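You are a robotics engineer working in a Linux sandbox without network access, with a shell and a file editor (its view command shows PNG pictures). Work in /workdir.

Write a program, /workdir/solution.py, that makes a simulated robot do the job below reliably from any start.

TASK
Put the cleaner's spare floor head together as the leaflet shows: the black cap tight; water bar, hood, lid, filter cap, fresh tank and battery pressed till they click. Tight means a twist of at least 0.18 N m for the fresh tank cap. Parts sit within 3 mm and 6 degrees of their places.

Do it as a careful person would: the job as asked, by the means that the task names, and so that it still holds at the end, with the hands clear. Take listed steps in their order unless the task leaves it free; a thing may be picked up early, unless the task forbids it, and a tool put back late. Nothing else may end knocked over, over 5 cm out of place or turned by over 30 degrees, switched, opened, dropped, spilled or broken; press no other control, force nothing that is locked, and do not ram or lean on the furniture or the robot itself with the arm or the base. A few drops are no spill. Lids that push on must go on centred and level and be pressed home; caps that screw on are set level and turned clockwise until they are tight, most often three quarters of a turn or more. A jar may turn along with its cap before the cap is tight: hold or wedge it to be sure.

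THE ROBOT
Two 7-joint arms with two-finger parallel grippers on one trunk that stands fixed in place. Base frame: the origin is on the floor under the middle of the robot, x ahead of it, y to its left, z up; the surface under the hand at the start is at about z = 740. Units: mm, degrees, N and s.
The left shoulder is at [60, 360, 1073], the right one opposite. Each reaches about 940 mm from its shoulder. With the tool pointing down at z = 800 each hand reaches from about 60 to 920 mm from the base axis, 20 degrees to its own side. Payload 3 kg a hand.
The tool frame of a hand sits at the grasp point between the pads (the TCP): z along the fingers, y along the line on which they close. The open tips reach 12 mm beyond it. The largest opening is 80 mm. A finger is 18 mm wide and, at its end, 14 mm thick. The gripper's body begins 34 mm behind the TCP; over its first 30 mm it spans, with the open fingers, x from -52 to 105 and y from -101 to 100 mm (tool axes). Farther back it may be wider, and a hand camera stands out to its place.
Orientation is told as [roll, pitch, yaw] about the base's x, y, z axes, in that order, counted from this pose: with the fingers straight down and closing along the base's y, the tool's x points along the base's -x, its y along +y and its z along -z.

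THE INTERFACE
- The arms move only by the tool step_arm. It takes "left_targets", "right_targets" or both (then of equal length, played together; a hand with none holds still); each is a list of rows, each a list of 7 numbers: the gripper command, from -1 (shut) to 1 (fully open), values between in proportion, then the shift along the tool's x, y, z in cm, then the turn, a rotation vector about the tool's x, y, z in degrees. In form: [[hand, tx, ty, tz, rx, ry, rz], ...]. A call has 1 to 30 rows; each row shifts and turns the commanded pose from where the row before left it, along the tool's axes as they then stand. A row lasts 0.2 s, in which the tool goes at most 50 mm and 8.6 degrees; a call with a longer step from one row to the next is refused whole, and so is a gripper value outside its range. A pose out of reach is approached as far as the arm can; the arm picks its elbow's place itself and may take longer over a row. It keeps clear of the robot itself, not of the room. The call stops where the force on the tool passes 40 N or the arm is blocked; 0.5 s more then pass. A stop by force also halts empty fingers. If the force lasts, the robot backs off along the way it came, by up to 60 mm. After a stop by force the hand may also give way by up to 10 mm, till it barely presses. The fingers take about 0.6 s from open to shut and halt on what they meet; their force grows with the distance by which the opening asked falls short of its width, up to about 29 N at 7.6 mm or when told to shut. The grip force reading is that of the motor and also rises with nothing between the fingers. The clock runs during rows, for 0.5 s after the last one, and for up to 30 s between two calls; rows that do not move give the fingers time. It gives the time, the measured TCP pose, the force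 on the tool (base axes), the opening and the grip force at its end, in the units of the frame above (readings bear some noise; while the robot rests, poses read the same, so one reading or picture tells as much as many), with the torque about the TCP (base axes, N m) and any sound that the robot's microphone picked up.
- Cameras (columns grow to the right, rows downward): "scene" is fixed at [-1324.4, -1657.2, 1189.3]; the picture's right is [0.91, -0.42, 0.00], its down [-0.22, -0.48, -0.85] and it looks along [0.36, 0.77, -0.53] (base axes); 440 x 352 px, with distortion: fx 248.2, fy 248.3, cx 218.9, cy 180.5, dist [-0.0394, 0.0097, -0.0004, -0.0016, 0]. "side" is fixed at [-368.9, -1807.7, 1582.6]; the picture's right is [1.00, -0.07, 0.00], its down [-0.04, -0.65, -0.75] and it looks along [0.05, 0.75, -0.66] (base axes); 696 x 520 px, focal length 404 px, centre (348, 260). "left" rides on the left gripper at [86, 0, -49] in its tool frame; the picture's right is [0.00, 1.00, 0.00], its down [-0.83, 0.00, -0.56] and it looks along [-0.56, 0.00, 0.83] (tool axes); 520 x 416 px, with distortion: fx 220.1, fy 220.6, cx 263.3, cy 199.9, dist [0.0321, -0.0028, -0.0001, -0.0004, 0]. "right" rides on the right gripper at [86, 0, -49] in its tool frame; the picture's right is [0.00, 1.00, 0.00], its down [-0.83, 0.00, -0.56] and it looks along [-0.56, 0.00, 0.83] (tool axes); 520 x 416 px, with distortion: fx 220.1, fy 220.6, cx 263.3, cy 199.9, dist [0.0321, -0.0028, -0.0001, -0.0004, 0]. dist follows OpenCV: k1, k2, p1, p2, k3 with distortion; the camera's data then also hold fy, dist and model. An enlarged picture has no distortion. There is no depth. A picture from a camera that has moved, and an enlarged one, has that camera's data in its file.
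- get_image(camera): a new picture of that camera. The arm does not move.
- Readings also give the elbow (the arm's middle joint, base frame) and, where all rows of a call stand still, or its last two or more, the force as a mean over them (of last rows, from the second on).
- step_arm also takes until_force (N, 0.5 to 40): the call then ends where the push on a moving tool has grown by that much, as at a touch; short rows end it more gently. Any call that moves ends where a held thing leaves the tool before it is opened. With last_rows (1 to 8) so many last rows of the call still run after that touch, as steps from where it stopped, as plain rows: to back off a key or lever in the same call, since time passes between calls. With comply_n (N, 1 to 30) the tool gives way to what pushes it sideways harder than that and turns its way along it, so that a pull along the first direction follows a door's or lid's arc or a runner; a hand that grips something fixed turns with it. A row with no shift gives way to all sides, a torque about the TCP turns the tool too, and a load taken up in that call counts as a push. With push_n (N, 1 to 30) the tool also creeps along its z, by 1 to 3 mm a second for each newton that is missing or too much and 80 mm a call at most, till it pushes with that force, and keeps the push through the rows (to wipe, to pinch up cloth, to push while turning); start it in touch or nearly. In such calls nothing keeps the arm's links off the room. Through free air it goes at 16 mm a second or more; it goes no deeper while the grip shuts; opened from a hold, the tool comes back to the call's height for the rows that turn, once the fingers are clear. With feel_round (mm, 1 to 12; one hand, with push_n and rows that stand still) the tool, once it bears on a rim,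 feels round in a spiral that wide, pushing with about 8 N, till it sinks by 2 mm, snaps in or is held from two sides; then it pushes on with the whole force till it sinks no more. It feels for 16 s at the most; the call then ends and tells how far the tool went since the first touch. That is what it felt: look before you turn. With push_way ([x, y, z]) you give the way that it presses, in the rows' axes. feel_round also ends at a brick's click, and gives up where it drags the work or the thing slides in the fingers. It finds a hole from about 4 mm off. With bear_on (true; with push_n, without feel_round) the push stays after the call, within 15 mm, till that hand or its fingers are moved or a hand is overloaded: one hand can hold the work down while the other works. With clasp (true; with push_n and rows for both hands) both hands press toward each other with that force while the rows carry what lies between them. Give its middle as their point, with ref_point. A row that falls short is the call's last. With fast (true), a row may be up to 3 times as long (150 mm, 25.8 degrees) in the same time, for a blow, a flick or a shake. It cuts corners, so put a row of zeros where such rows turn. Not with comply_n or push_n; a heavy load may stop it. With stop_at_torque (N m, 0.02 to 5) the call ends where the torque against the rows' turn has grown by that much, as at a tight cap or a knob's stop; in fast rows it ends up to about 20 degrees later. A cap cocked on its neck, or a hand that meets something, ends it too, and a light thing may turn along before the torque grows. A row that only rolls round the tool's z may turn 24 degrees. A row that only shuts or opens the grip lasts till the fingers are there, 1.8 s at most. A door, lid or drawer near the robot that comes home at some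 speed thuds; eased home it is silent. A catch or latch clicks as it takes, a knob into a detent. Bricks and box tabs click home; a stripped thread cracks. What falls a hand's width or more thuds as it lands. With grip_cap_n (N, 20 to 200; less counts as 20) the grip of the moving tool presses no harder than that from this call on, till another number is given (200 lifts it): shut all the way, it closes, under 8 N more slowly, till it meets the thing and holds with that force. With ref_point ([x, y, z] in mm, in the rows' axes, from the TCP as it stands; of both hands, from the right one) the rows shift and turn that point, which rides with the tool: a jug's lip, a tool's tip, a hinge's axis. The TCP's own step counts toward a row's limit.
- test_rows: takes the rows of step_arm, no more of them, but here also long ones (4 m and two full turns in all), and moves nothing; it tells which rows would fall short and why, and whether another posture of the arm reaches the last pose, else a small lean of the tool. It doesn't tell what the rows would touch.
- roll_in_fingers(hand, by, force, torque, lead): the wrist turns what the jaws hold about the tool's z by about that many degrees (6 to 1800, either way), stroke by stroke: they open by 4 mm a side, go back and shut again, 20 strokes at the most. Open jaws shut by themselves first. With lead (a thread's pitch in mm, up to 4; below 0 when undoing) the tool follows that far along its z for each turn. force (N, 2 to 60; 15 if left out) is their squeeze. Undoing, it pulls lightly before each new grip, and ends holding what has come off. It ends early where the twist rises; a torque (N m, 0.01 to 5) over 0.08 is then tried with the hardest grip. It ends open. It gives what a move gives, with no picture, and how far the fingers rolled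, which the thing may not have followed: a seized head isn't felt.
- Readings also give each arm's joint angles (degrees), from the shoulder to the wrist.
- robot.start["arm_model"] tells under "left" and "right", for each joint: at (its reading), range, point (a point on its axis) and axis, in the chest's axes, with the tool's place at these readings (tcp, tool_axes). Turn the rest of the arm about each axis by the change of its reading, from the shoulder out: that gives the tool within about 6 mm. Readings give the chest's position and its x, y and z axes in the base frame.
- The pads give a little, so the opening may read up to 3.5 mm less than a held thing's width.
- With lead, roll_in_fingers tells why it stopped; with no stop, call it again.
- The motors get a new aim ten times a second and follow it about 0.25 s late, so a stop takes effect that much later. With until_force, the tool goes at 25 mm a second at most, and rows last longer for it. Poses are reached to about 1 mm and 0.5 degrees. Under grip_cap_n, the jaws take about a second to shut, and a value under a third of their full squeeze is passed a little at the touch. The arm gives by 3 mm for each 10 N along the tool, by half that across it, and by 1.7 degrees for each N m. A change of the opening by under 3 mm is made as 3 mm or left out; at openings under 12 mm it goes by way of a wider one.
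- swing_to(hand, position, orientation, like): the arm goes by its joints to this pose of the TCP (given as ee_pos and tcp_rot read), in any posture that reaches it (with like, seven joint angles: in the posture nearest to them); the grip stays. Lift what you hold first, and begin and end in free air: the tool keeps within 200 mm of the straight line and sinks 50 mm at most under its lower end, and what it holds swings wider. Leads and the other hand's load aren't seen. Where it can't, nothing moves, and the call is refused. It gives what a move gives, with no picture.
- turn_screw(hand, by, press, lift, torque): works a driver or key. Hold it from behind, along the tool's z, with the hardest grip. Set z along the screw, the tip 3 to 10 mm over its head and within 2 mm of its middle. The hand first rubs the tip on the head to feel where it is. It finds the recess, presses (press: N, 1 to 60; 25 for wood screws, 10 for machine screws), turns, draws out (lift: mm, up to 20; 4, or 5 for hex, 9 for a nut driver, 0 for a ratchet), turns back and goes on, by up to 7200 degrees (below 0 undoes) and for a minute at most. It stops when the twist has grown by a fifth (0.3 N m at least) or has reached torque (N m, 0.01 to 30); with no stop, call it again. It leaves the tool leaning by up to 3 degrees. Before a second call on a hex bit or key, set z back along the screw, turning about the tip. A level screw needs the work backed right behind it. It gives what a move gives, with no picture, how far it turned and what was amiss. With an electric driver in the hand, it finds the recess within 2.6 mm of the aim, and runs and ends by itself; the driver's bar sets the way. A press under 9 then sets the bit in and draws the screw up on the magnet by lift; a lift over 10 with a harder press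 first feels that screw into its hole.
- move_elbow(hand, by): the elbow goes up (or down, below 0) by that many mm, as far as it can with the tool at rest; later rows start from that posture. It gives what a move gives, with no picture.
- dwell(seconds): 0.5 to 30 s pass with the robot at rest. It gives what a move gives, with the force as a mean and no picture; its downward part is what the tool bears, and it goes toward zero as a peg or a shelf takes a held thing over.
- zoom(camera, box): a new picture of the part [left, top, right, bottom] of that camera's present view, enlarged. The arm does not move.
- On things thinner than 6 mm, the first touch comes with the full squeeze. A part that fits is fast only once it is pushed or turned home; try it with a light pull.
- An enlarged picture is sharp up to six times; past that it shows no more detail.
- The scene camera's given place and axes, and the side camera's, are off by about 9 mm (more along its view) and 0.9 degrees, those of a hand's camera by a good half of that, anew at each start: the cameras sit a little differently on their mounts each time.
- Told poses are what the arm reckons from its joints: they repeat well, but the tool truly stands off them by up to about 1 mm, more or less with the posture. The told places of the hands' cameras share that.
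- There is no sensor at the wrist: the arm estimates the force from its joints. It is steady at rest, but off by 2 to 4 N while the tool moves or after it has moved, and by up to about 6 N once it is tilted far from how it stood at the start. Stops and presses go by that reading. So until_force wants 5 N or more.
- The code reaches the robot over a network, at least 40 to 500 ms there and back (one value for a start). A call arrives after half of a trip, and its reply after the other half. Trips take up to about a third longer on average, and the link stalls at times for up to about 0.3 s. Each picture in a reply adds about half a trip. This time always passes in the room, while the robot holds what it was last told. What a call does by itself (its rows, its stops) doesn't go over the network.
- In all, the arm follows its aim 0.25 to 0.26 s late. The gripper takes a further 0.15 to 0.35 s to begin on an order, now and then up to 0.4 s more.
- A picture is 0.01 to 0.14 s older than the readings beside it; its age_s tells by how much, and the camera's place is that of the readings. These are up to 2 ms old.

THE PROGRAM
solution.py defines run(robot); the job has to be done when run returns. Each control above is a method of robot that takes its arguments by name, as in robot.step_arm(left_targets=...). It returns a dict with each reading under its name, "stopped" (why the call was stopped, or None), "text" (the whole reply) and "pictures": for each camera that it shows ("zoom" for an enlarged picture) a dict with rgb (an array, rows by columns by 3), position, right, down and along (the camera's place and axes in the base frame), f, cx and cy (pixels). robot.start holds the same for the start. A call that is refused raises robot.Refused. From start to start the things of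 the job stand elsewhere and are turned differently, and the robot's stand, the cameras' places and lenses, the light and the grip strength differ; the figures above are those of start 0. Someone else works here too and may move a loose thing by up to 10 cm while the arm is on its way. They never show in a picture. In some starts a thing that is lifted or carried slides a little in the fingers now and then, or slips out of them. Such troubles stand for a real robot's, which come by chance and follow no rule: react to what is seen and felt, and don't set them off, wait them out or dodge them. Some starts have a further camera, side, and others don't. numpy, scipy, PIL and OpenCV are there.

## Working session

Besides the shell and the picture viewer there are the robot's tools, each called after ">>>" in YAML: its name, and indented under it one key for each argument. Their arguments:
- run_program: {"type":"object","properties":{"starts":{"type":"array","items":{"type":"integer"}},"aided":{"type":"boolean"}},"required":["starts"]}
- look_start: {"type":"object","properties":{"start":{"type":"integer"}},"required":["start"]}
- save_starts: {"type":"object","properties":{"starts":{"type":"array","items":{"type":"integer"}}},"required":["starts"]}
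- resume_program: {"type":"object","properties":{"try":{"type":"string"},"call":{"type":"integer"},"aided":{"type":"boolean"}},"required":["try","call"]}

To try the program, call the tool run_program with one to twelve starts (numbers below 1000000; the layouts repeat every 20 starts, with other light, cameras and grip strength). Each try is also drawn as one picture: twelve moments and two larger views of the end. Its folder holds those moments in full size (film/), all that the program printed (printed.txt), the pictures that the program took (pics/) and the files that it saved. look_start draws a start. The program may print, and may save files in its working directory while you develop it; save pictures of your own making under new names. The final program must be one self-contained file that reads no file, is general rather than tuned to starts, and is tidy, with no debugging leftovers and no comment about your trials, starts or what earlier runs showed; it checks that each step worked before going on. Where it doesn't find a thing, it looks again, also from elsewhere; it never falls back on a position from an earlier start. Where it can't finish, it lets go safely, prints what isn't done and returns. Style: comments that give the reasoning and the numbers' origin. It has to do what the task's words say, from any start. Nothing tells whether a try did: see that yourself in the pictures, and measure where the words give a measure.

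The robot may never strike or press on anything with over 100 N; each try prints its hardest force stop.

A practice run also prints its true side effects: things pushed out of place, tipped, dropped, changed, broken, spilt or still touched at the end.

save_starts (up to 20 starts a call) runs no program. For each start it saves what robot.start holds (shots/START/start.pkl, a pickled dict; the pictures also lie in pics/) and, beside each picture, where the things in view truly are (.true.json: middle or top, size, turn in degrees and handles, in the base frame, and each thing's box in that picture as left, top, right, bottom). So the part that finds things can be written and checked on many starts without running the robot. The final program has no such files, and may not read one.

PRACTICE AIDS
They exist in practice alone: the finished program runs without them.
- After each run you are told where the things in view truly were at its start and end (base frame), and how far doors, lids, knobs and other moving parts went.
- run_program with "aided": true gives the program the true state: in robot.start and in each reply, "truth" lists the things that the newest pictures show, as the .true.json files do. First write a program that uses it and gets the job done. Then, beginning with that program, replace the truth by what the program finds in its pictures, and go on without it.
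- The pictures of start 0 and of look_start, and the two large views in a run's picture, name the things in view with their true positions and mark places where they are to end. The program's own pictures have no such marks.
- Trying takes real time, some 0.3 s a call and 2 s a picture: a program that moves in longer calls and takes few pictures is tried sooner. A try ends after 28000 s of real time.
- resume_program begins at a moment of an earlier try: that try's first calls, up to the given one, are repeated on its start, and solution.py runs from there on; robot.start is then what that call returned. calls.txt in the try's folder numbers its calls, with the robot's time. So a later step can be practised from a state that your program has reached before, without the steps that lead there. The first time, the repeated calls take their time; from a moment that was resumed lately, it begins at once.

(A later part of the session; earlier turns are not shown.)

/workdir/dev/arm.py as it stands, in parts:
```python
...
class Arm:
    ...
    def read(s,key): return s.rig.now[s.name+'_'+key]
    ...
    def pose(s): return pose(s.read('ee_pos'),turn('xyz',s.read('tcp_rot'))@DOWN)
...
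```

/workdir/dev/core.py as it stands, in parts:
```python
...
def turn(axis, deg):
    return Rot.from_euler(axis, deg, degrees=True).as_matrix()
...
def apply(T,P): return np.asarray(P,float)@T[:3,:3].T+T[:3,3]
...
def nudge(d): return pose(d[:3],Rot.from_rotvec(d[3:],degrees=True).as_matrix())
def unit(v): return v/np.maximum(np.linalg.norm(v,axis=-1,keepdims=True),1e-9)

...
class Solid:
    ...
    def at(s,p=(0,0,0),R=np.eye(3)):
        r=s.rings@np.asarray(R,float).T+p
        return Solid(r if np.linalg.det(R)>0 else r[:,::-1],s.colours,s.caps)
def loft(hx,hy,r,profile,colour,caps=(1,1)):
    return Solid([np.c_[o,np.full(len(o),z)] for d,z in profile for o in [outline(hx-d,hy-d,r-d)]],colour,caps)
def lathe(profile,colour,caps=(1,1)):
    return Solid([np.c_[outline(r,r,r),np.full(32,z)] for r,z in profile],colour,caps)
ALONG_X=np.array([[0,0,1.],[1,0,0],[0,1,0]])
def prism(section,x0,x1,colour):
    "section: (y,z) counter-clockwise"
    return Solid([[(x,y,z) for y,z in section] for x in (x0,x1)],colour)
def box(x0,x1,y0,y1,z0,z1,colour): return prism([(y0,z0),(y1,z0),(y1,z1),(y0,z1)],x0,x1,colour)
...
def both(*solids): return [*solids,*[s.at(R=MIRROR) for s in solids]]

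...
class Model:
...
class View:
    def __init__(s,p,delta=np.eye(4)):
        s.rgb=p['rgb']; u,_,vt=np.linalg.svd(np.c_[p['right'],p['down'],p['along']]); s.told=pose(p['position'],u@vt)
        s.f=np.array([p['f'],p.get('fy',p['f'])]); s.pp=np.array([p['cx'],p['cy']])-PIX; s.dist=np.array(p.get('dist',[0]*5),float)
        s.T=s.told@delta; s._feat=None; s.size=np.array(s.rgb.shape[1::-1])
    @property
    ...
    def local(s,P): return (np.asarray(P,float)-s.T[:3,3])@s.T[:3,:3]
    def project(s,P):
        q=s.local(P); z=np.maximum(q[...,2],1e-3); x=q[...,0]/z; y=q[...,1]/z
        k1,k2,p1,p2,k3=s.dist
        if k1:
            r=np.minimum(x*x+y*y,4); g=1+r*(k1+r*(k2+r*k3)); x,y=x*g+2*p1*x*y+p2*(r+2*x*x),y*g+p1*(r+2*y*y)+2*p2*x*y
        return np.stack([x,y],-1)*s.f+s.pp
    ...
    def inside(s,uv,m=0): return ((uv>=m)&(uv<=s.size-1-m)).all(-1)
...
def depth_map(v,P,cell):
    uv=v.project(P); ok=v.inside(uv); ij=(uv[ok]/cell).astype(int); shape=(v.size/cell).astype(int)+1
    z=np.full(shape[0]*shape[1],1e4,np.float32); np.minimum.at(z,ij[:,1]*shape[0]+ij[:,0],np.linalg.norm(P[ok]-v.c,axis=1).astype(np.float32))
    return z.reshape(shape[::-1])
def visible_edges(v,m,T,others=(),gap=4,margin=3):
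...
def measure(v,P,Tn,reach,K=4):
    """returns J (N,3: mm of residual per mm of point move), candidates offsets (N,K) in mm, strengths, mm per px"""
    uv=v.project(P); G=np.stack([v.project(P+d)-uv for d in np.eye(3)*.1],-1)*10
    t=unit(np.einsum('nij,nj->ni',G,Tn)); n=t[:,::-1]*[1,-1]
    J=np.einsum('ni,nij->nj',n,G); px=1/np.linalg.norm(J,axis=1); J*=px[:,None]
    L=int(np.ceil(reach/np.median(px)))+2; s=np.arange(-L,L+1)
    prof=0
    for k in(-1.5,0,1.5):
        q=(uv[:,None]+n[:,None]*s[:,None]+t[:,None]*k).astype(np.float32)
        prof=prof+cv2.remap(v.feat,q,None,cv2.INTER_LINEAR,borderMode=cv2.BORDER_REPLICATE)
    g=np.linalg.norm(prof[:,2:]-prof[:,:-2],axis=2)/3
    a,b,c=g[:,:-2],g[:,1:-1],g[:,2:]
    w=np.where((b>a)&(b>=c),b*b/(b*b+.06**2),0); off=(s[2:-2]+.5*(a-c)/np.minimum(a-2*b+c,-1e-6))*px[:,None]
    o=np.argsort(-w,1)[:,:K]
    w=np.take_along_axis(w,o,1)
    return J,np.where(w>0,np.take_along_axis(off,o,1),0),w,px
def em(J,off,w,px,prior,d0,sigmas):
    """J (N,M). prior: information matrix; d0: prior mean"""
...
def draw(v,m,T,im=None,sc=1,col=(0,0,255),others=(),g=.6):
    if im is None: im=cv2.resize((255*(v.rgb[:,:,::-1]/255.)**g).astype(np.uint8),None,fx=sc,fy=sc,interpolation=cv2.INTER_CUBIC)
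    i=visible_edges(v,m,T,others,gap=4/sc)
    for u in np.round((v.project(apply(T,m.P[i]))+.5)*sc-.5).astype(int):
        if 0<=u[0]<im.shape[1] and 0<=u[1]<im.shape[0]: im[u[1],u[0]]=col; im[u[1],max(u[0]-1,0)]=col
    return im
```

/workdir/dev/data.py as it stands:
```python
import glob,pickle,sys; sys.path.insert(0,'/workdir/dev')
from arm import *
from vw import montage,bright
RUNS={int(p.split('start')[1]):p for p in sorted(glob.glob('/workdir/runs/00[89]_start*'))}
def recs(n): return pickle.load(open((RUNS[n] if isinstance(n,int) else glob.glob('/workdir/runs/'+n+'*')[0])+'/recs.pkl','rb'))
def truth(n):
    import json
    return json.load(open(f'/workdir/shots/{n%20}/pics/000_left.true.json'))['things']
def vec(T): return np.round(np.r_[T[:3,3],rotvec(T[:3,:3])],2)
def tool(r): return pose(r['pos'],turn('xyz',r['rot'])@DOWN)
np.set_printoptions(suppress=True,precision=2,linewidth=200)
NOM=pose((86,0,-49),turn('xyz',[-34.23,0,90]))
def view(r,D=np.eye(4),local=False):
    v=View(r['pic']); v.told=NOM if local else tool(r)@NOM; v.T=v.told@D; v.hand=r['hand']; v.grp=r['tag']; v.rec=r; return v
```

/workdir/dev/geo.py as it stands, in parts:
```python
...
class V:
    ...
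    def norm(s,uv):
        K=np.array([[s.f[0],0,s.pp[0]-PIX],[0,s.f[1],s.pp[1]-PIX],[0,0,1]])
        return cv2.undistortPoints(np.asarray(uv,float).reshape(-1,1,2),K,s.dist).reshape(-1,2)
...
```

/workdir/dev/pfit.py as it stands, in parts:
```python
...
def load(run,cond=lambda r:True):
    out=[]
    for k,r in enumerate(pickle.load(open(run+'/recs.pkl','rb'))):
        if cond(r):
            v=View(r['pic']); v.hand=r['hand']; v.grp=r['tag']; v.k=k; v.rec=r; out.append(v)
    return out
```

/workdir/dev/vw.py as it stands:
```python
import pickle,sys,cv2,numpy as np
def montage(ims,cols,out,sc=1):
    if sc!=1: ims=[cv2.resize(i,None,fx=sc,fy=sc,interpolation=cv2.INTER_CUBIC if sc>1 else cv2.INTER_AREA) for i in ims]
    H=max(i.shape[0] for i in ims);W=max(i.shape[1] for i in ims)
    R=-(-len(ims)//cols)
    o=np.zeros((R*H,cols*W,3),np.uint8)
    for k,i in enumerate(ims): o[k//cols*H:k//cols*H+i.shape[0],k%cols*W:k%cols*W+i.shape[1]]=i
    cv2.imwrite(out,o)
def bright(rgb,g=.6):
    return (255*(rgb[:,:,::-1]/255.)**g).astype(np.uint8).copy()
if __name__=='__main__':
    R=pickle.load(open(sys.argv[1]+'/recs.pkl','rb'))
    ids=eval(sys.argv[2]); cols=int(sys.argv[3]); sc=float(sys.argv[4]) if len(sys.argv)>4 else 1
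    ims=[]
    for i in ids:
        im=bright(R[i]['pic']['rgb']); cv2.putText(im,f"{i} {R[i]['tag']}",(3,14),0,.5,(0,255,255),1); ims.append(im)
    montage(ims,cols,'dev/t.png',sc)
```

View /workdir/dev/t.png

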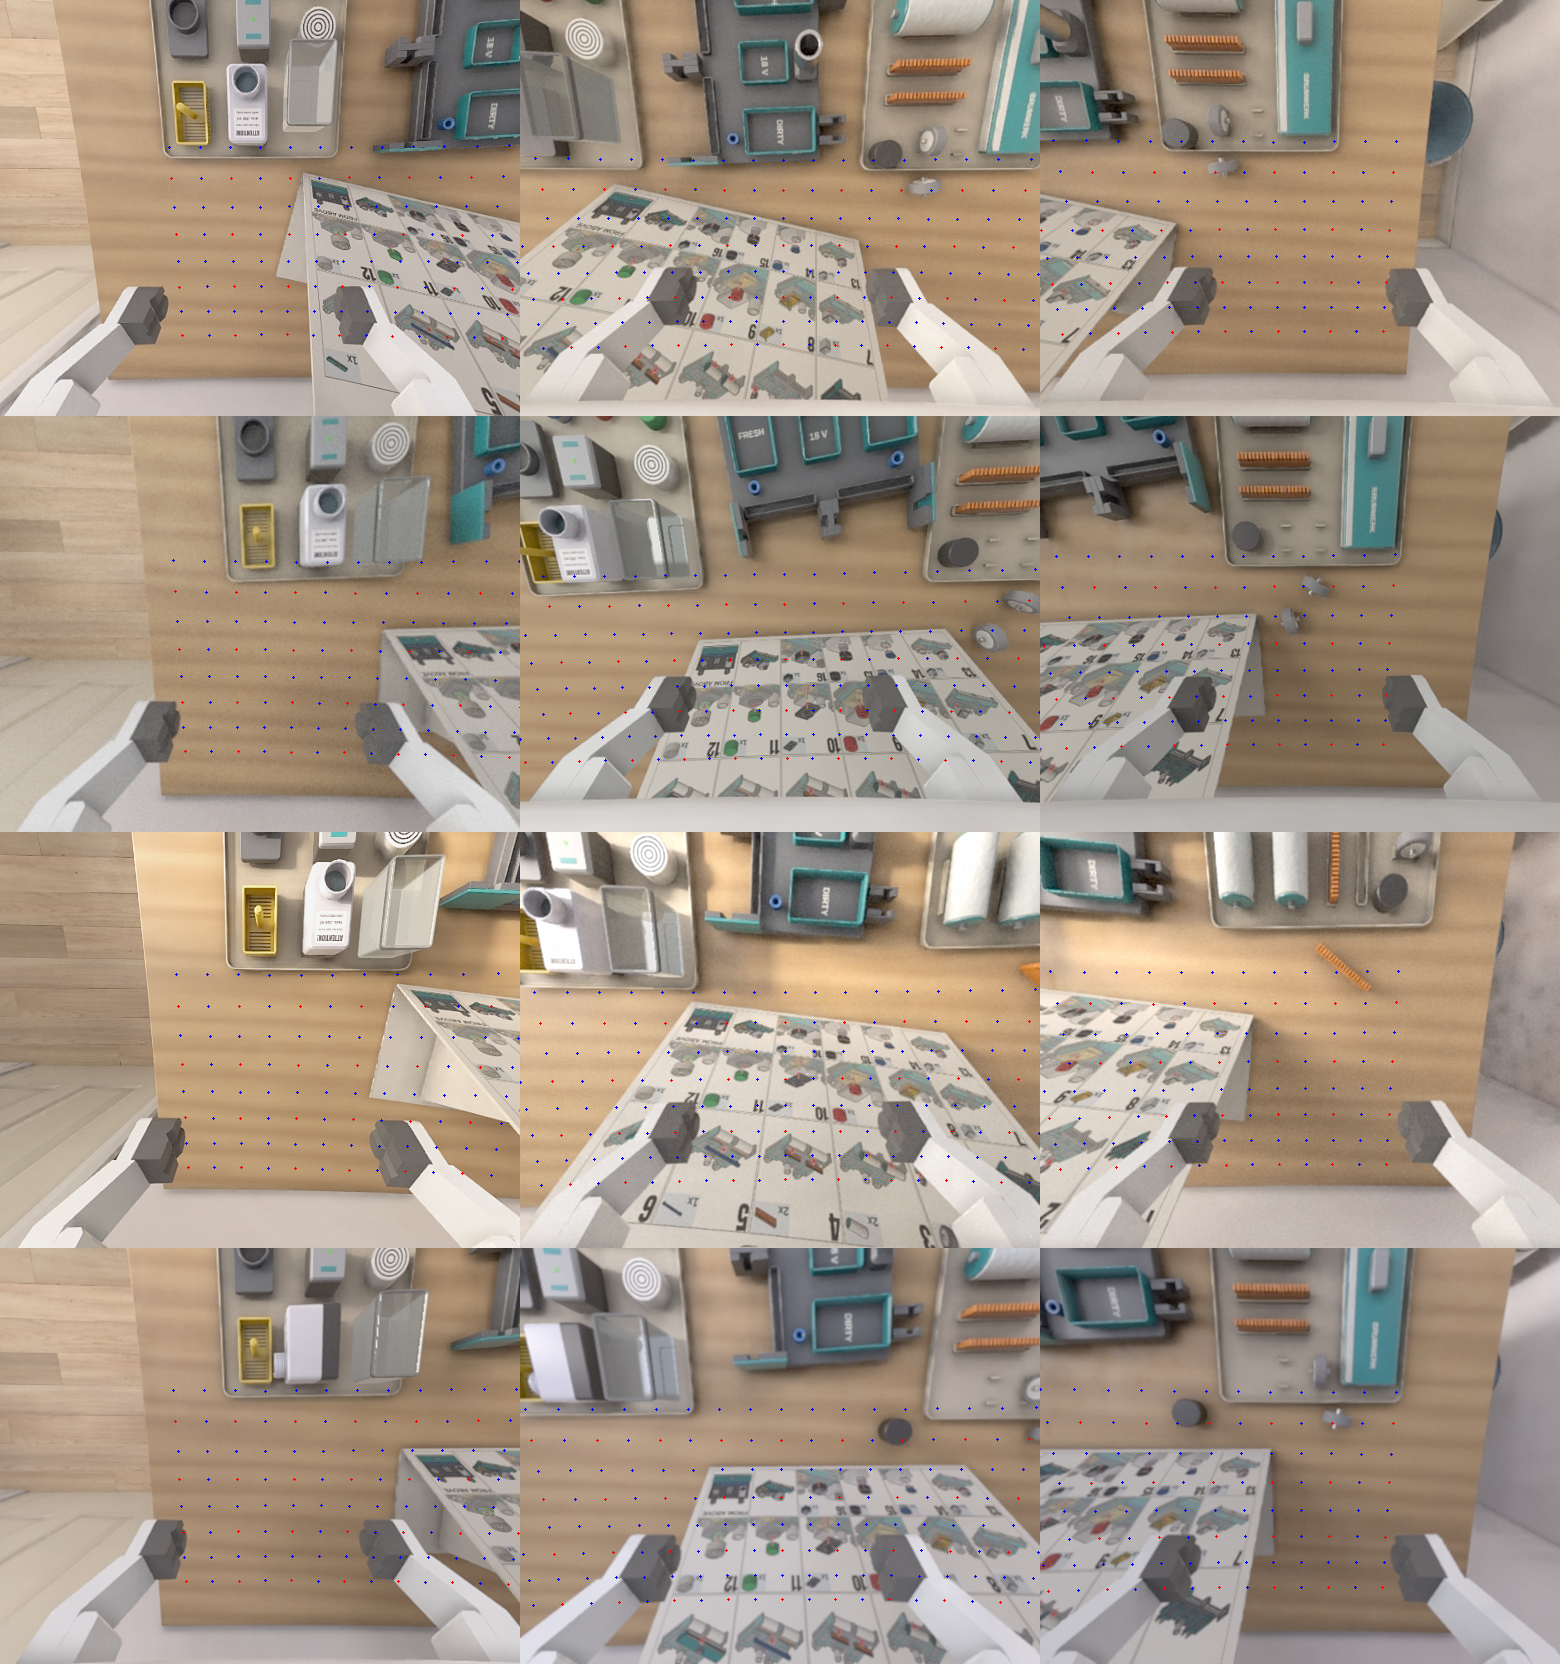

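```bash
cd /workdir; cat > dev/parts.py <<'EOF'
from core import *
def slotted(x0,x1,y0,y1,top,y,half,floor,colour='slate'):
    return prism([(y0,8),(y1,8),(y1,top),(y+half+3,top),(y+half,top-5),(y+half,floor),(y-half,floor),(y-half,top-5),(y-half-3,top),(y0,top)],x0,x1,colour)
def bay(hx,hy,r,top,wall,colour):
    return loft(hx,hy,r,[(0,22),(0,top),(.4*wall,top),(wall,top-wall),(wall,22)],colour,(0,0))
def axled(profile,colours):
    return lathe([(r,-z) for r,z in profile[::-1]]+profile,colours[:0:-1]+colours).at(R=ALONG_X)
def ring(outer,inner,z,colour): return lathe([(outer,z),(outer,z+.1),(inner,z+.1),(inner,z)],colour,(0,0))
SHAPES=dict(
 chassis=[loft(136,84,6,[(0,8),(0,21),(1,22)],'slate').at((0,8,0)),box(-4,4,-122,-75.2,8,42,'slate'),
    *both(slotted(124.3,132.1,-130,-58,52,-102,5.5,20),box(132.1,135.7,-130,-58,8,52,'teal'),slotted(4,11.8,-122,-75.2,42,-102,5.5,20),
          bay(52.8,6.8,3,32,2,'slate').at((68,-67,0)),lathe([(8,22),(8,34),(5.7,34),(4.2,32.5),(4.2,22)],'blue',(0,0)).at((100,-38,0)),
          *[s.at((92,0,0)) for s in both(slotted(9.1,17,91.2,130,32,116,4.5,18.5),box(17,19.9,91.2,130,8,32,'slate'))]),
    bay(31.7,51.7,5.2,40,3,'teal').at((92,32,0)),bay(29.7,51.7,5.2,40,3,'teal').at((-92,32,0)),bay(25.5,33.5,5.1,36,3,'teal').at((0,14,0)),
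    loft(25,15,8,[(0,22),(0,31.5),(3,34.5)],'slate').at((0,72,0)),lathe([(16,34.5),(16,76),(12.9,76),(11.9,75),(11.9,34.5)],'steel',(0,0)).at((0,72,0))],
 leaflet=[box(-212,212,0,1,0,300,'paper').at((0,0,3),turn('x',-30)),box(-212,212,2,190,0,2,'paper')],
 wheel=[axled([(22,6.5),(20.5,8),(15,8),(15,8.1),(4,8.1),(4,14),(3,15)],['tyre','tyre','tyre','hub','hub','steel','steel','steel'])],
 roller=[axled([(23,50),(21,52),(21,53),(5,53),(5,62)],['fleece','fleece','teal','teal','steel','steel'])],
 comb=[box(-50,50,-4,4,0,21.2,'orange')]+[box(x-1.6,x+1.6,-4,4,21.2,28,'orange') for x in np.linspace(-48.4,48.4,19)],
 bar=[loft(115,7.1,2.9,[(0,10.7),(0,23.2),(.8,24)],'blue'),*both(lathe([(3.8,0),(3.8,10.7)],'blue').at((100,0,0)))]+[lathe([(1.4,24),(1.4,24.1)],'black').at((x,0,0)) for x in range(-90,91,20)],
 hood=[prism([(-40,0),(39.5,0),(39.5,16.3),(30,19.7),(15,21.9),(0,22.7),(-15,21.9),(-30,19.7),(-40,16.3)],-139.5,139.5,'teal'),
    loft(22,10,4,[(0,22.7),(0,36),(2,38)],'grey'),box(-136.5,136.5,-36.3,-27.1,19.4,20.4,'white'),box(-136.5,136.5,-41.3,-40,1,14.3,'white')],
 dirty=[loft(28,48,4.4,[(0,0),(0,78),(1.8,78),(1.8,2)],'smoke'),loft(28.2,48.2,4.4,[(0,67.6),(0,73.9)],'smoke',(0,0))],
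 basket=[loft(24.3,44.2,4,[(0,0),(0,23.5),(3,23.5),(3,3.8)],'yellow'),lathe([(4.9,3.8),(4.9,64),(2.9,66)],'yellow')],
 float=[lathe([(5.6,0),(16,0),(16,23),(15,24),(7.6,24),(5.6,22),(5.6,0)],'red',(0,0))],
 lid=[loft(25.8,45,3,[(0,0),(0,6)],'lid'),loft(28,48,5,[(0,6),(0,13.8),(.9,14.7)],'lid'),lathe([(20.9,14.7),(20.9,25.3),(19.6,27),(19.2,27),(17.9,25.7),(17.9,14.7)],'lid',(0,0))],
 foam=[lathe([(17.3,0),(17.3,20.8),(16.1,22)],'green')],
 vent=[lathe([(24.7,0),(24.7,26),(23.7,27)],'white')]+[ring(r+1.6,r,27,'black') for r in(4.2,9.2,14.2,19.2)],
 fresh=[loft(25.7,47.6,7,[(0,0),(0,23.7),(0,66.9),(3.1,70)],['base','base','milk','milk','milk']),lathe([(16.8,70),(16.8,87.2),(14.1,87.2),(14.1,70.1)],'milk',(0,0)).at((0,-23,0))],
 sieve=[lathe([(13.4,0),(13.4,15),(16.4,15),(16.4,23),(12.8,23),(11.8,22),(11.8,2)],['mesh','mesh','blue','blue','blue','blue','blue','blue'])],
 cap=[lathe([(21,0),(21,25.5),(20.5,26)],'black')],
 battery=[loft(22.1,30.1,4.5,[(0,0),(0,40),(0,46.1),(1.9,48)],['base','base','grey','grey','grey']),*[box(-9.9,9.9,y-2.8,y+2.8,48,48.3,'teal') for y in(-19,19)]])
NAMES={'floor head chassis':'chassis','rear wheel':'wheel','short roller':'roller','lint comb':'comb','small dirty-water tank':'dirty','dirt basket':'basket','red float':'float','foam filter':'foam','inlet sieve':'sieve','water bar':'bar','roller hood':'hood','dirty tank lid':'lid','filter cap':'vent','small fresh-water tank':'fresh','fresh tank cap':'cap','battery pack':'battery'}
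EOF
cat > dev/t.py <<'EOF'
from data import *
from parts import *
import time
t=time.time(); M={k:Model(s) for k,s in SHAPES.items()}; print(time.time()-t,{k:(len(m.P),len(m.skin)) for k,m in M.items()})
for n in RUNS:
    names={}
    for r in recs(n):
        for t in r['truth'] or []:
            if NAMES[t['name']] in('fresh','cap','battery'): names[NAMES[t['name']]]=(t['centre'],t['size'],t['yaw'],t['tilt'])
    print(n,names)
for t in truth(0): print(t['name'],t['centre'],t['size'],t['yaw'],t['tilt'])
EOF
python3 dev/t.py
```

```text
0.14929437637329102 {'chassis': (25161, 163516), 'leaflet': (5356, 292118), 'wheel': (3130, 5810), 'roller': (5986, 16018), 'comb': (1885, 7530), 'bar': (2760, 10558), 'hood': (5918, 54336), 'dirty': (5649, 42675), 'basket': (4236, 16760), 'float': (2593, 4448), 'lid': (3359, 20663), 'foam': (1038, 3217), 'vent': (2821, 7793), 'fresh': (4387, 24066), 'sieve': (2235, 4529), 'cap': (1231, 4962), 'battery': (2168, 11941)}
100 {}
101 {}
102 {}
103 {}
104 {}
105 {'fresh': ([670.0, -222.0, 788.0], [52.0, 96.0, 88.0], -91.0, 0), 'cap': ([711.0, 217.0, 754.0], [42.0, 42.0, 27.0], -67.0, 0), 'battery': ([564.0, -212.0, 768.0], [44.0, 60.0, 48.0], -91.0, 0)}
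106 {}
107 {}
108 {}
109 {}
111 {}
113 {'fresh': ([550.0, -329.0, 788.0], [52.0, 96.0, 88.0], -90.0, 0), 'cap': ([574.0, 215.0, 757.0], [42.0, 42.0, 27.0], -90.0, 0)}
115 {}
116 {'fresh': ([590.0, -265.0, 788.0], [52.0, 96.0, 88.0], -84.0, 0), 'cap': ([624.0, 265.0, 757.0], [42.0, 42.0, 27.0], -90.0, 0)}
117 {'fresh': ([536.0, -150.0, 770.0], [52.0, 96.0, 88.0], 159.0, 91), 'cap': ([672.0, 479.0, 754.0], [42.0, 42.0, 27.0], 146.0, 0), 'battery': ([430.0, -168.0, 768.0], [44.0, 60.0, 48.0], -92.0, 0)}
119 {}
floor head chassis [528.0, 106.0, 778.0] [272.0, 260.0, 76.0] -97.0 0
rear wheel [673.0, 427.0, 766.0] [30.0, 44.0, 44.0] -90.0 2
short roller [431.0, 359.0, 767.0] [124.0, 46.0, 46.0] -90.0 3
lint comb [569.0, 359.0, 758.0] [100.0, 8.0, 28.0] -90.0 0
rear wheel [750.0, 373.0, 762.0] [30.0, 44.0, 44.0] 140.0 0
short roller [508.0, 359.0, 767.0] [124.0, 46.0, 46.0] -90.0 3
lint comb [611.0, 359.0, 758.0] [100.0, 8.0, 28.0] -90.0 0
small dirty-water tank [782.0, -180.0, 779.0] [56.0, 96.0, 78.0] -5.0 0
dirt basket [652.0, -303.0, 777.0] [49.0, 89.0, 66.0] -90.0 0
red float [470.0, -183.0, 756.0] [32.0, 30.0, 24.0] -90.0 0
foam filter [470.0, -117.0, 755.0] [35.0, 35.0, 22.0] -90.0 0
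inlet sieve [460.0, -247.0, 755.0] [33.0, 33.0, 23.0] -90.0 0
water bar [414.0, -215.0, 757.0] [230.0, 14.0, 24.0] -90.0 0
roller hood [552.0, 500.0, 763.0] [279.0, 81.0, 38.0] 0.0 0
dirty tank lid [524.0, -303.0, 757.0] [56.0, 96.0, 27.0] -90.0 0
filter cap [542.0, -119.0, 757.0] [49.0, 49.0, 27.0] -90.0 0
```

```bash
cd /workdir; cat > dev/see.py <<'EOF'
from arm import *
from parts import *
MODELS={k:Model(s,{'leaflet':4,'chassis':1.5}.get(k,1.2)) for k,s in SHAPES.items()}
def fit(m,T,views,sigma,rounds,hide=lambda v:()):
    """sigma: prior sd (mm x3, deg x3) in base axes about the part's middle"""
    prior=np.diag(1/np.square(sigma)); moved=np.zeros(6)
    for reach,sigmas in rounds:
        rows=[]; c=apply(T,m.mid)
        for v in views:
            i=visible_edges(v,m,T,hide(v))
            if len(i)<8: continue
            P=apply(T,m.P[i]); J,off,w,px=measure(v,P,m.T[i]@T[:3,:3].T,reach)
            rows.append((np.c_[J,np.cross(P-c,J)*np.pi/180],off,w,px))
        if not rows: return T,0,None
        d,p,H=em(*[np.concatenate(x) for x in zip(*rows)],prior,-moved,sigmas); moved+=d
        T=pose(c)@nudge(d)@pose(-c)@T
    return T,p.mean(),H
EOF
sed -i 's/L=int(np.ceil(reach\/np.median(px)))+2/L=max(int(np.ceil(reach\/np.median(px))),2)+2/' dev/core.py
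cat > dev/t.py <<'EOF'
from data import *
from see import *
SEG,DD=pickle.load(open('dev/cal_finger.pkl','rb'))
GT={}; C={}
for n in RUNS:
    V=[view(r,DD[n,r['hand']]) for r in recs(n) if r['tag'][0]=='s']
    GT[n]=[]
    for t in truth(n):
        k=NAMES[t['name']]; m=MODELS[k]
        if t['tilt']>5 and k not in('wheel','roller'): continue
        T=pose(t['centre'],turn('z',t['yaw']))@pose(-m.mid*[0,0,1]); GT[n].append((k,T))
    for v in V:
        P=np.concatenate([apply(T,MODELS[k].skin) for k,T in GT[n]]); z=cv2.erode(depth_map(v,P,2),np.ones((2,2)))
        g=np.stack(np.meshgrid(np.arange(300,750,8),np.arange(-450,650,8),[740]),-1).reshape(-1,3); uv=v.project(g); ok=v.inside(uv)&(uv[:,1]<255); ij=uv[ok].astype(int)
        l=np.log(cv2.GaussianBlur(v.rgb.astype(np.float32),(0,0),.7)+8); F=np.stack([l.mean(2),l[...,0]-l[...,1],l[...,1]-l[...,2]],-1)
        ok=cv2.erode(z,np.ones((3,3)))[ij[:,1]//2,ij[:,0]//2]>9e3; bg=F[ij[ok,1],ij[ok,0]]
        s=bg[:,1]+bg[:,2]; o=np.argsort(s); wood=np.median(bg[o[int(.7*len(o)):int(.9*len(o))]],0); 
        C.setdefault('wood',[]).append((n,v.hand,wood,wood,wood*0)); C.setdefault('tray',[]).append((n,v.hand,np.median(bg[o[int(.1*len(o)):int(.25*len(o))]],0),wood,wood*0))
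        C.setdefault('finger',[]).append((n,v.hand,np.median(F[408:414,100:420].reshape(-1,3),0),wood,wood*0))
        for k,T in GT[n]:
            m=MODELS[k]; P=apply(T,m.skin); uv=v.project(P); ok=v.inside(uv,2)&(uv[:,1]<255)&(((v.c-P)*(m.normal@T[:3,:3].T)).sum(1)>.3*np.linalg.norm(P-v.c,axis=1))
            i=np.flatnonzero(ok); ij=uv[i].round().astype(int); ok=np.linalg.norm(P[i]-v.c,axis=1)<z[ij[:,1]//2,ij[:,0]//2]+5; i=i[ok]; f=F[ij[ok,1],ij[ok,0]]
            for c in set(m.colour[i]):
                x=f[m.colour[i]==c]
                if len(x)>150: C.setdefault(k+' '+c,[]).append((n,v.hand,np.median(x,0),wood,(np.percentile(x,84,axis=0)-np.percentile(x,16,axis=0))/2))
pickle.dump(GT,open('dev/gt.pkl','wb'))
for k,L in C.items():
    a=np.array([x[2] for x in L]); w=np.array([x[3] for x in L]); s=np.array([x[4] for x in L])
    print(f'{k:16s}',len(L),'raw',a.mean(0),a.std(0),'rel wood',(a-w).mean(0),(a-w).std(0),'within',s.mean(0))
EOF
python3 dev/t.py
```

```text
wood             96 raw [4.67 0.28 0.38] [0.15 0.04 0.05] rel wood [0. 0. 0.] [0. 0. 0.] within [0. 0. 0.]
tray             96 raw [4.77 0.1  0.15] [0.21 0.04 0.05] rel wood [ 0.09 -0.17 -0.23] [0.17 0.02 0.03] within [0. 0. 0.]
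finger           96 raw [5.01 0.1  0.11] [0.3  0.09 0.13] rel wood [ 0.34 -0.17 -0.27] [0.32 0.09 0.13] within [0. 0. 0.]
chassis slate    96 raw [ 4.11  0.01 -0.01] [0.19 0.04 0.04] rel wood [-0.56 -0.27 -0.39] [0.17 0.02 0.03] within [0.34 0.05 0.03]
chassis blue     68 raw [ 4.1  -0.38 -0.4 ] [0.26 0.1  0.06] rel wood [-0.58 -0.65 -0.77] [0.19 0.1  0.06] within [0.41 0.16 0.11]
chassis teal     96 raw [ 3.95 -0.71 -0.01] [0.33 0.16 0.04] rel wood [-0.72 -0.99 -0.39] [0.29 0.15 0.02] within [0.34 0.32 0.02]
chassis steel    60 raw [4.33 0.03 0.02] [0.36 0.05 0.05] rel wood [-0.35 -0.24 -0.36] [0.35 0.04 0.04] within [0.39 0.1  0.08]
roller fleece    91 raw [5.1  0.01 0.04] [0.22 0.04 0.04] rel wood [ 0.41 -0.26 -0.33] [0.18 0.03 0.03] within [0.18 0.01 0.01]
roller teal      45 raw [ 4.39 -0.8   0.  ] [0.18 0.19 0.04] rel wood [-0.3  -1.07 -0.37] [0.16 0.18 0.03] within [0.16 0.22 0.01]
roller steel     34 raw [ 4.57 -0.11  0.  ] [0.16 0.05 0.04] rel wood [-0.12 -0.38 -0.37] [0.16 0.04 0.02] within [0.25 0.21 0.02]
comb orange      125 raw [4.3  0.58 0.57] [0.2  0.05 0.1 ] rel wood [-0.37  0.3   0.19] [0.19 0.04 0.09] within [0.21 0.09 0.13]
basket yellow    55 raw [4.43 0.19 0.58] [0.34 0.08 0.32] rel wood [-0.26 -0.08  0.19] [0.38 0.07 0.31] within [0.45 0.07 0.32]
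float red        38 raw [4.57 0.89 0.12] [0.22 0.18 0.06] rel wood [-0.13  0.62 -0.26] [0.18 0.17 0.04] within [0.35 0.17 0.05]
foam green       41 raw [ 4.55 -0.63  0.5 ] [0.27 0.06 0.04] rel wood [-0.15 -0.9   0.12] [0.2  0.04 0.02] within [0.24 0.13 0.05]
sieve blue       32 raw [ 4.43 -0.28 -0.35] [0.21 0.1  0.06] rel wood [-0.29 -0.55 -0.73] [0.21 0.1  0.06] within [0.63 0.17 0.16]
bar black        18 raw [ 4.74 -0.36 -0.38] [0.26 0.15 0.09] rel wood [ 0.   -0.63 -0.76] [0.21 0.15 0.08] within [0.12 0.06 0.04]
bar blue         26 raw [ 4.78 -0.33 -0.36] [0.19 0.13 0.07] rel wood [ 0.04 -0.61 -0.75] [0.16 0.12 0.07] within [0.23 0.11 0.07]
hood white       54 raw [5.07 0.02 0.05] [0.16 0.04 0.04] rel wood [ 0.4  -0.25 -0.32] [0.17 0.03 0.02] within [0.2  0.04 0.02]
hood teal        54 raw [ 4.5  -0.56  0.  ] [0.18 0.32 0.05] rel wood [-0.17 -0.84 -0.37] [0.15 0.32 0.03] within [0.3  0.36 0.03]
hood grey        38 raw [ 4.75 -0.01 -0.01] [0.2  0.05 0.04] rel wood [ 0.09 -0.29 -0.38] [0.19 0.04 0.02] within [0.17 0.08 0.01]
lid lid          49 raw [4.36 0.03 0.01] [0.32 0.03 0.05] rel wood [-0.33 -0.24 -0.37] [0.32 0.02 0.04] within [0.44 0.03 0.03]
vent white       60 raw [5.07 0.04 0.05] [0.23 0.04 0.04] rel wood [ 0.39 -0.23 -0.34] [0.2  0.02 0.04] within [0.24 0.02 0.03]
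vent black       56 raw [5.08 0.04 0.04] [0.17 0.03 0.03] rel wood [ 0.39 -0.24 -0.35] [0.16 0.02 0.04] within [0.09 0.01 0.01]
wheel hub        27 raw [5.02 0.06 0.06] [0.19 0.03 0.04] rel wood [ 0.37 -0.23 -0.32] [0.2  0.02 0.02] within [0.13 0.01 0.01]
wheel tyre       87 raw [4.56 0.05 0.03] [0.14 0.04 0.04] rel wood [-0.07 -0.23 -0.35] [0.1  0.01 0.02] within [0.19 0.02 0.03]
dirty smoke      56 raw [4.65 0.03 0.07] [0.27 0.04 0.04] rel wood [-0.03 -0.24 -0.31] [0.22 0.02 0.02] within [0.13 0.02 0.02]
sieve mesh       10 raw [4.04 0.1  0.03] [0.12 0.05 0.04] rel wood [-0.65 -0.16 -0.34] [0.09 0.03 0.02] within [0.17 0.03 0.04]
```

```bash
cd /workdir; cat > dev/see.py <<'EOF'
from arm import *
from parts import *
MODELS={k:Model(s,{'leaflet':3,'chassis':1.5}.get(k,1.2)) for k,s in SHAPES.items()}
TABLE=740.
def hand_boxes(opening):
    h=opening/2
    finger=[(-8.8,8.8,0,14.3,-6.5,12),(-9.5,9.5,7.5,19,-12,-6.5),(-10,10,10,22,-17,-12),(-10.5,10.5,12.5,25,-34,-17)]
    B=[(a,b,c+h,d+h,e,f) for a,b,c,d,e,f in finger]; B+=[(a,b,-d,-c,e,f) for a,b,c,d,e,f in B]
    return np.array(B+[(-23,23,-102,102,-55,-34),(-31,31,-102,102,-110,-55),(-52,-29,-18,18,-83,-45),(23,115,-16,16,-90,-45),(-55,55,-55,55,-260,-100)],float).reshape(-1,3,2)
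CORNERS=np.array([[i,j,k] for i in(0,1) for j in(0,1) for k in(0,1)])
def hand_mask(v,tool,opening):
    m=np.zeros(v.size[::-1],np.uint8)
    for b in hand_boxes(opening)[:9]:
        P=(b+[-1,1])[[0,1,2],CORNERS]; P[:,1]=np.clip(P[:,1],-75,75)
        if P[0,2]<-50: P[:,2]=np.maximum(P[:,2],-45)
        cv2.fillConvexPoly(m,cv2.convexHull(np.round(v.project(apply(tool,P))).astype(np.int32)),1)
    v.free=m==0
def tones(v):
    l=np.log(cv2.GaussianBlur(v.rgb.astype(np.float32),(0,0),.7)+8)
    return np.stack([l.mean(2),l[...,0]-l[...,1],l[...,1]-l[...,2]],-1)
WOOD=np.array([.26,.37])
def white_balance(v):
    c=tones(v)[v.free][:,1:]; m=WOOD+[.04,.04]
    for s in(.1,.08,.06,.05,.04,.04,.04): m=np.average(c,0,np.exp(-((c-m)**2).sum(1)/2/s**2)*(c.sum(1)>m.sum()-.15))
    return m-WOOD
COLOURS=dict(slate=(4.1,0,-.02),steel=(4.4,.02,.01),lid=(4.2,.02,0),black=(3.7,.02,0),base=(3.8,.01,0),tyre=(4.55,.03,.02),mesh=(4.2,.03,0),grey=(4.8,-.01,-.01),smoke=(4.65,.01,.05),
  white=(5.1,.02,.04),hub=(5.,.03,.04),fleece=(5.1,0,.03),milk=(5.1,.02,-.03),paper=(5.,.03,.07),
  teal=(4.3,-.7,0),blue=(4.5,-.37,-.39),orange=(4.3,.6,.6),yellow=(4.4,.17,.9),red=(4.55,.9,.11),green=(4.55,-.65,.49))
def likeness(v,name):
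    if name not in v.cache:
        if 'tones' not in v.cache:
            F=v.cache['tones']=tones(v)-np.r_[0,v.cast].astype(np.float32)
            u=unit(WOOD); a=F[...,1:]@u; b=F[...,1:]@[u[1],-u[0]]
            v.cache['ground']=np.exp(-.5*(((a-np.clip(a,.15,.5))/.04)**2+(b/.045)**2+((F[...,0]-4.65)/.5)**2))+.05
        F=v.cache['tones']; l,*c=COLOURS[name]; n=np.linalg.norm(c)
        if n<.2: d=(((F[...,1:]-c)/.05)**2).sum(-1)+((F[...,0]-l)/.35)**2
        else:
            u=unit(np.array(c)); a=F[...,1:]@u; b=F[...,1:]@[u[1],-u[0]]
            d=((a-np.clip(a,n*(.8 if name=='orange' else .45),2*n))/.06)**2+(b/(.04+.12*abs(a)))**2+((F[...,0]-l)/.8)**2
        L=np.exp(-d/2); v.cache[name]=(L/(L+v.cache['ground'])).astype(np.float32)
    return v.cache[name]
def sample(im,uv): return cv2.remap(im,np.asarray(uv,np.float32),None,cv2.INTER_LINEAR)
def edges_seen(v,m,T,hide):
    i=visible_edges(v,m,T,hide); ij=v.project(apply(T,m.P[i])).round().astype(int)
    return i[v.free[ij[:,1],ij[:,0]]]
def fit(m,T,views,sigma,rounds,hide=()):
    """sigma: prior sd (mm x3, deg x3) in base axes about the part's middle"""
    prior=np.diag(1/np.square(sigma)); moved=np.zeros(6)
    for reach,sigmas in rounds:
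        rows=[]; c=apply(T,m.mid)
        for v in views:
            i=edges_seen(v,m,T,hide)
            if len(i)<8: continue
            P=apply(T,m.P[i]); J,off,w,px=measure(v,P,m.T[i]@T[:3,:3].T,reach)
            rows.append((np.c_[J,np.cross(P-c,J)*np.pi/180],off,w,px))
        if not rows: return T,0,None
        d,p,H=em(*[np.concatenate(x) for x in zip(*rows)],prior,-moved,sigmas); moved+=d
        T=pose(c)@nudge(d)@pose(-c)@T
    return T,p.mean(),H
def hue_match(m,T,views):
    k=np.arange(0,len(m.skin),len(m.skin)//700+1); P=apply(T,m.skin[k]); N=m.normal[k]@T[:3,:3].T; total=weight=1e-9
    for v in views:
        uv=v.project(P); face=(unit(v.c-P)*N).sum(1); i=np.flatnonzero(v.inside(uv,1)&(face>0))
        if not len(i): continue
        cell=2.5*v.f[0]/v.local(P[i])[:,2].mean(); z=depth_map(v,apply(T,m.skin),cell); ij=(uv[i]/cell).astype(int); px=uv[i].round().astype(int)
        ok=(np.linalg.norm(P[i]-v.c,axis=1)<z[ij[:,1],ij[:,0]]+5)&v.free[px[:,1],px[:,0]]
        for c in set(m.colour[k[i]]):
            j=ok&(m.colour[k[i]]==c); total+=likeness(v,c)[px[j,1],px[j,0]]@face[i[j]]; weight+=face[i[j]].sum()
    return total/weight
class Sweep:
    def __init__(s,views,lo,hi,cell=3.):
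        s.views,s.cell,s.lo=views,cell,np.array(lo,float); s.layers={}; s.cache={}
        s.xy=np.stack(np.meshgrid(*[np.arange(a,b,cell) for a,b in zip(lo,hi)],indexing='ij'),-1); s.shape=s.xy.shape[:2]
        s.grain=[]
        for v in views:
            gx,gy=[cv2.Sobel(v.feat,-1,*d,scale=.25) for d in((1,0),(0,1))]
            e=((gx+1j*gy)**2).sum(-1); e/=abs(e)+.1**2
            blur=max(.6,1.3*v.f[0]/(v.c[2]-TABLE))
            s.grain.append(cv2.GaussianBlur(np.dstack([e.real,e.imag]).astype(np.float32),(0,0),blur))
    def layer(s,level,what):
        if level not in s.layers:
            P=np.dstack([s.xy,np.full(s.shape,TABLE+level*2*s.cell)]); L=[]
            for v in s.views:
                uv=v.project(P).astype(np.float32); L.append((uv,sample(v.free.astype(np.float32),uv)*(unit(v.c-P)[...,2]**4).astype(np.float32)))
            total=sum(w for _,w in L)+.05; s.layers[level]=[(uv,w/total) for uv,w in L]
        if (level,what) not in s.cache:
            out=0
            for v,g,(uv,w) in zip(s.views,s.grain,s.layers[level]):
                if what=='edge':
                    e=sample(g,uv)@np.complex64([1,1j]); n=np.sqrt(e); a,b=[d[...,0]*n.real+d[...,1]*n.imag for d in np.gradient(uv,axis=(0,1))]
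                    out=out+w*abs(e)*(a+1j*b)**2/(a*a+b*b+1e-9)
                else: out=out+w*sample(likeness(v,what),uv)
            s.cache[level,what]=out
        return s.cache[level,what]
    def scan(s,m,R,floor,period):
        S=m.skin@R.T; c=(S.min(0)+S.max(0))/2; c[2]=S[:,2].min()-floor; S-=c; E=m.P@R.T-c; t=m.T@R.T
        radius=np.linalg.norm(S[:,:2],axis=1).max(); n=int(radius/2)+2; top=np.zeros((2*n+1,2*n+1)); cell=lambda P:tuple((P[:,:2]/2+n).round().astype(int).T)
        np.maximum.at(top,cell(S),S[:,2]); low=cv2.erode(top,np.ones((3,3)))
        a,b=m.N1@R[2],m.N2@R[2]
        e=np.flatnonzero(np.where(m.sharp,np.maximum(a,b)>.3,(a>0)!=(b>0))&(abs(t[:,2])<.6)&(E[:,2]>low[cell(E)]-1)); e=e[np.linspace(0,len(e)-1,80).astype(int)]
        f=np.flatnonzero((m.normal@R[2]>.3)&(S[:,2]>top[cell(S)]-3)); f=np.random.default_rng(0).choice(f,50)
        pad=int(radius/s.cell)+2; padded={}; H,W=s.shape
        def at(p,what):
            key=int(round((p[2]-TABLE)/2/s.cell)),what
            if key not in padded: padded[key]=np.pad(s.layer(*key),pad)
            i,j=(p[:2]/s.cell).round().astype(int)+pad; return padded[key][i:i+H,j:j+W]
        best=np.full(s.shape,-1.); yaws=np.zeros(s.shape)
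        for yaw in np.linspace(0,period,int(period/np.clip(290/radius,3,12))+1)[:-1] if period else [0]:
            Z=turn('z',yaw); across=(-((t[e]@Z.T)@[1,-1j,0])**2).astype(np.complex64)
            edge=sum(at(p,'edge')*w for p,w in zip(E[e]@Z.T,across)).real/len(e)
            hue=sum(at(p,k) for p,k in zip(S[f]@Z.T,m.colour[f]))/len(f)
            score=edge*(hue+.2); yaws[score>best]=yaw; best=np.maximum(best,score)
        return best,lambda i,j:pose([*s.xy[i,j],0],turn('z',yaws[i,j]))@pose(-c,R)
EOF
python3 - <<'EOF'
import re
s=open('/workdir/dev/core.py').read()
s=s.replace("s._feat=None;","s._feat=None; s.cache={}; s.cast=np.zeros(2);")
open('/workdir/dev/core.py','w').write(s)
EOF
cat > dev/t.py <<'EOF'
from data import *
from see import *
import time
SEG,DD=pickle.load(open('dev/cal_finger.pkl','rb')); GT=pickle.load(open('dev/gt.pkl','rb'))
I=np.eye(3)
REST=dict(chassis=[(I,360)],leaflet=[(I,360)],hood=[(I,360)],bar=[(I,180)],roller=[(I,180)],basket=[(I,180)],float=[(I,0)],foam=[(I,0)],comb=[(I,180)],sieve=[(I,0)],vent=[(I,0)],fresh=[(I,360),(turn('y',90),360),(turn('y',-90),360)],battery=[(I,180)],lid=[(I,180)],dirty=[(I,180)],cap=[(I,0)],wheel=[(I,180)])
ims=[]
for n in eval(sys.argv[1]):
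    V=[view(r,DD[n,r['hand']]) for r in recs(n) if r['tag'][0]=='s']
    for v in V: hand_mask(v,tool(v.rec),80); v.cast=white_balance(v)
    print(n,[v.cast for v in V])
    t0=time.time(); sw=Sweep(V,(250,-520),(900,680)); free=np.ones(sw.shape,np.uint8); found=[]
    for k,rests in REST.items():
        m=MODELS[k]; t=time.time(); maps=[sw.scan(m,R,740 if k in('chassis','leaflet') else 743,p) for R,p in rests]; t1=time.time()-t
        for cnt in range(2 if k in('wheel','roller','comb') else 1):
            S=np.array([s*free for s,_ in maps]); C=[]
            for _ in range(3):
                r,i,j=np.unravel_index(S.argmax(),S.shape); s0=S[r,i,j]; T=maps[r][1](i,j); S[r,max(i-4,0):i+5,max(j-4,0):j+5]=0
                if C and s0<.5*C[0][1]: break
                T,p,H=fit(m,T,V,(5,5,3,2,2,8),((5,(2.5,2,1.5)),(3,(1.5,1,.7)),(2,(.7,.5,.5))))
                h=hue_match(m,T,V); C.append((p*(h+.2),s0,p,h,T))
            C.sort(key=lambda c:-c[0]); T=C[0][-1]; found.append((k,T))
            ij=((apply(T,m.skin)[:,:2]-sw.lo)/sw.cell).round().astype(np.int32)[:,::-1]; cv2.fillConvexPoly(free,cv2.convexHull(ij.copy()),0)
            err=[np.linalg.norm(G[:3,3]-T[:3,3]) for g,G in GT[n] if g==k]
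            print(f'{k:8s} {t1:.1f} {time.time()-t:.1f}',*[np.array(c[1:4]) for c in C],'err',np.round(min(err),1) if err else vec(T))
    print(time.time()-t0)
    for v in V:
        im=None
        for k,T in found: im=draw(v,MODELS[k],T,im)
        im[~v.free]//=2; ims.append(im)
montage(ims,3,'dev/t.png',1)
EOF
python3 dev/t.py "[100]"
```

```text
100 [array([-0.01,  0.  ]), array([-0.01,  0.  ]), array([0.01, 0.02]), array([0.  , 0.02]), array([0.02, 0.06]), array([0.02, 0.05])]
chassis  1.4 1.8 [0.44 0.33 0.69] err 0.9
leaflet  2.1 2.5 [0.13 0.61 0.57] [0.11 0.47 0.57] [0.11 0.49 0.51] err [763.71  99.13 743.02  -0.3   -0.54 -87.47]
hood     0.9 1.3 [0.66 0.42 0.66] [0.48 0.42 0.55] [0.47 0.39 0.59] err 0.4
bar      0.4 0.5 [0.79 0.67 0.89] [0.64 0.6  0.87] [0.63 0.59 0.78] err 1.9
roller   0.4 0.5 [0.49 0.66 0.7 ] [0.5  0.63 0.73] err 1.2
roller   0.4 0.5 [0.5  0.63 0.73] err 1.2
basket   0.3 0.4 [0.71 0.51 0.89] [0.36 0.37 0.79] err 1.6
float    0.0 0.1 [0.64 0.52 0.9 ] err 1.2
foam     0.0 0.1 [0.81 0.58 0.88] err 0.9
comb     0.2 0.4 [0.15 0.41 0.85] [0.12 0.4  0.84] [0.12 0.32 0.72] err 1.2
comb     0.2 0.5 [0.12 0.4  0.84] [0.08 0.37 0.73] [0.11 0.37 0.72] err 1.8
sieve    0.0 0.1 [0.78 0.49 0.69] err 1.2
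vent     0.0 0.1 [0.32 0.4  0.48] [0.19 0.29 0.31] err 2.8
fresh    1.6 1.8 [0.46 0.53 0.82] [0.37 0.44 0.77] [0.24 0.3  0.73] err [ 665.3  -161.71  771.49    9.94  -90.58    9.44]
battery  0.1 0.2 [0.5  0.53 0.6 ] [0.26 0.33 0.5 ] err [ 544.2  -207.61  744.81   -0.46    0.16   89.75]
lid      0.3 0.3 [0.49 0.43 0.76] err 1.0
dirty    0.3 0.6 [0.26 0.44 0.42] [0.17 0.3  0.39] [0.16 0.32 0.22] err 1.9
cap      0.0 0.0 [0.49 0.68 0.62] err [674.48 314.07 743.54   0.46  -0.88  -0.53]
wheel    0.1 0.3 [0.24 0.59 0.58] [0.19 0.45 0.74] [0.25 0.27 0.51] err 1.7
wheel    0.1 0.4 [0.19 0.45 0.74] [0.25 0.27 0.51] [0.17 0.14 0.17] err 1.0
11.244415521621704
```

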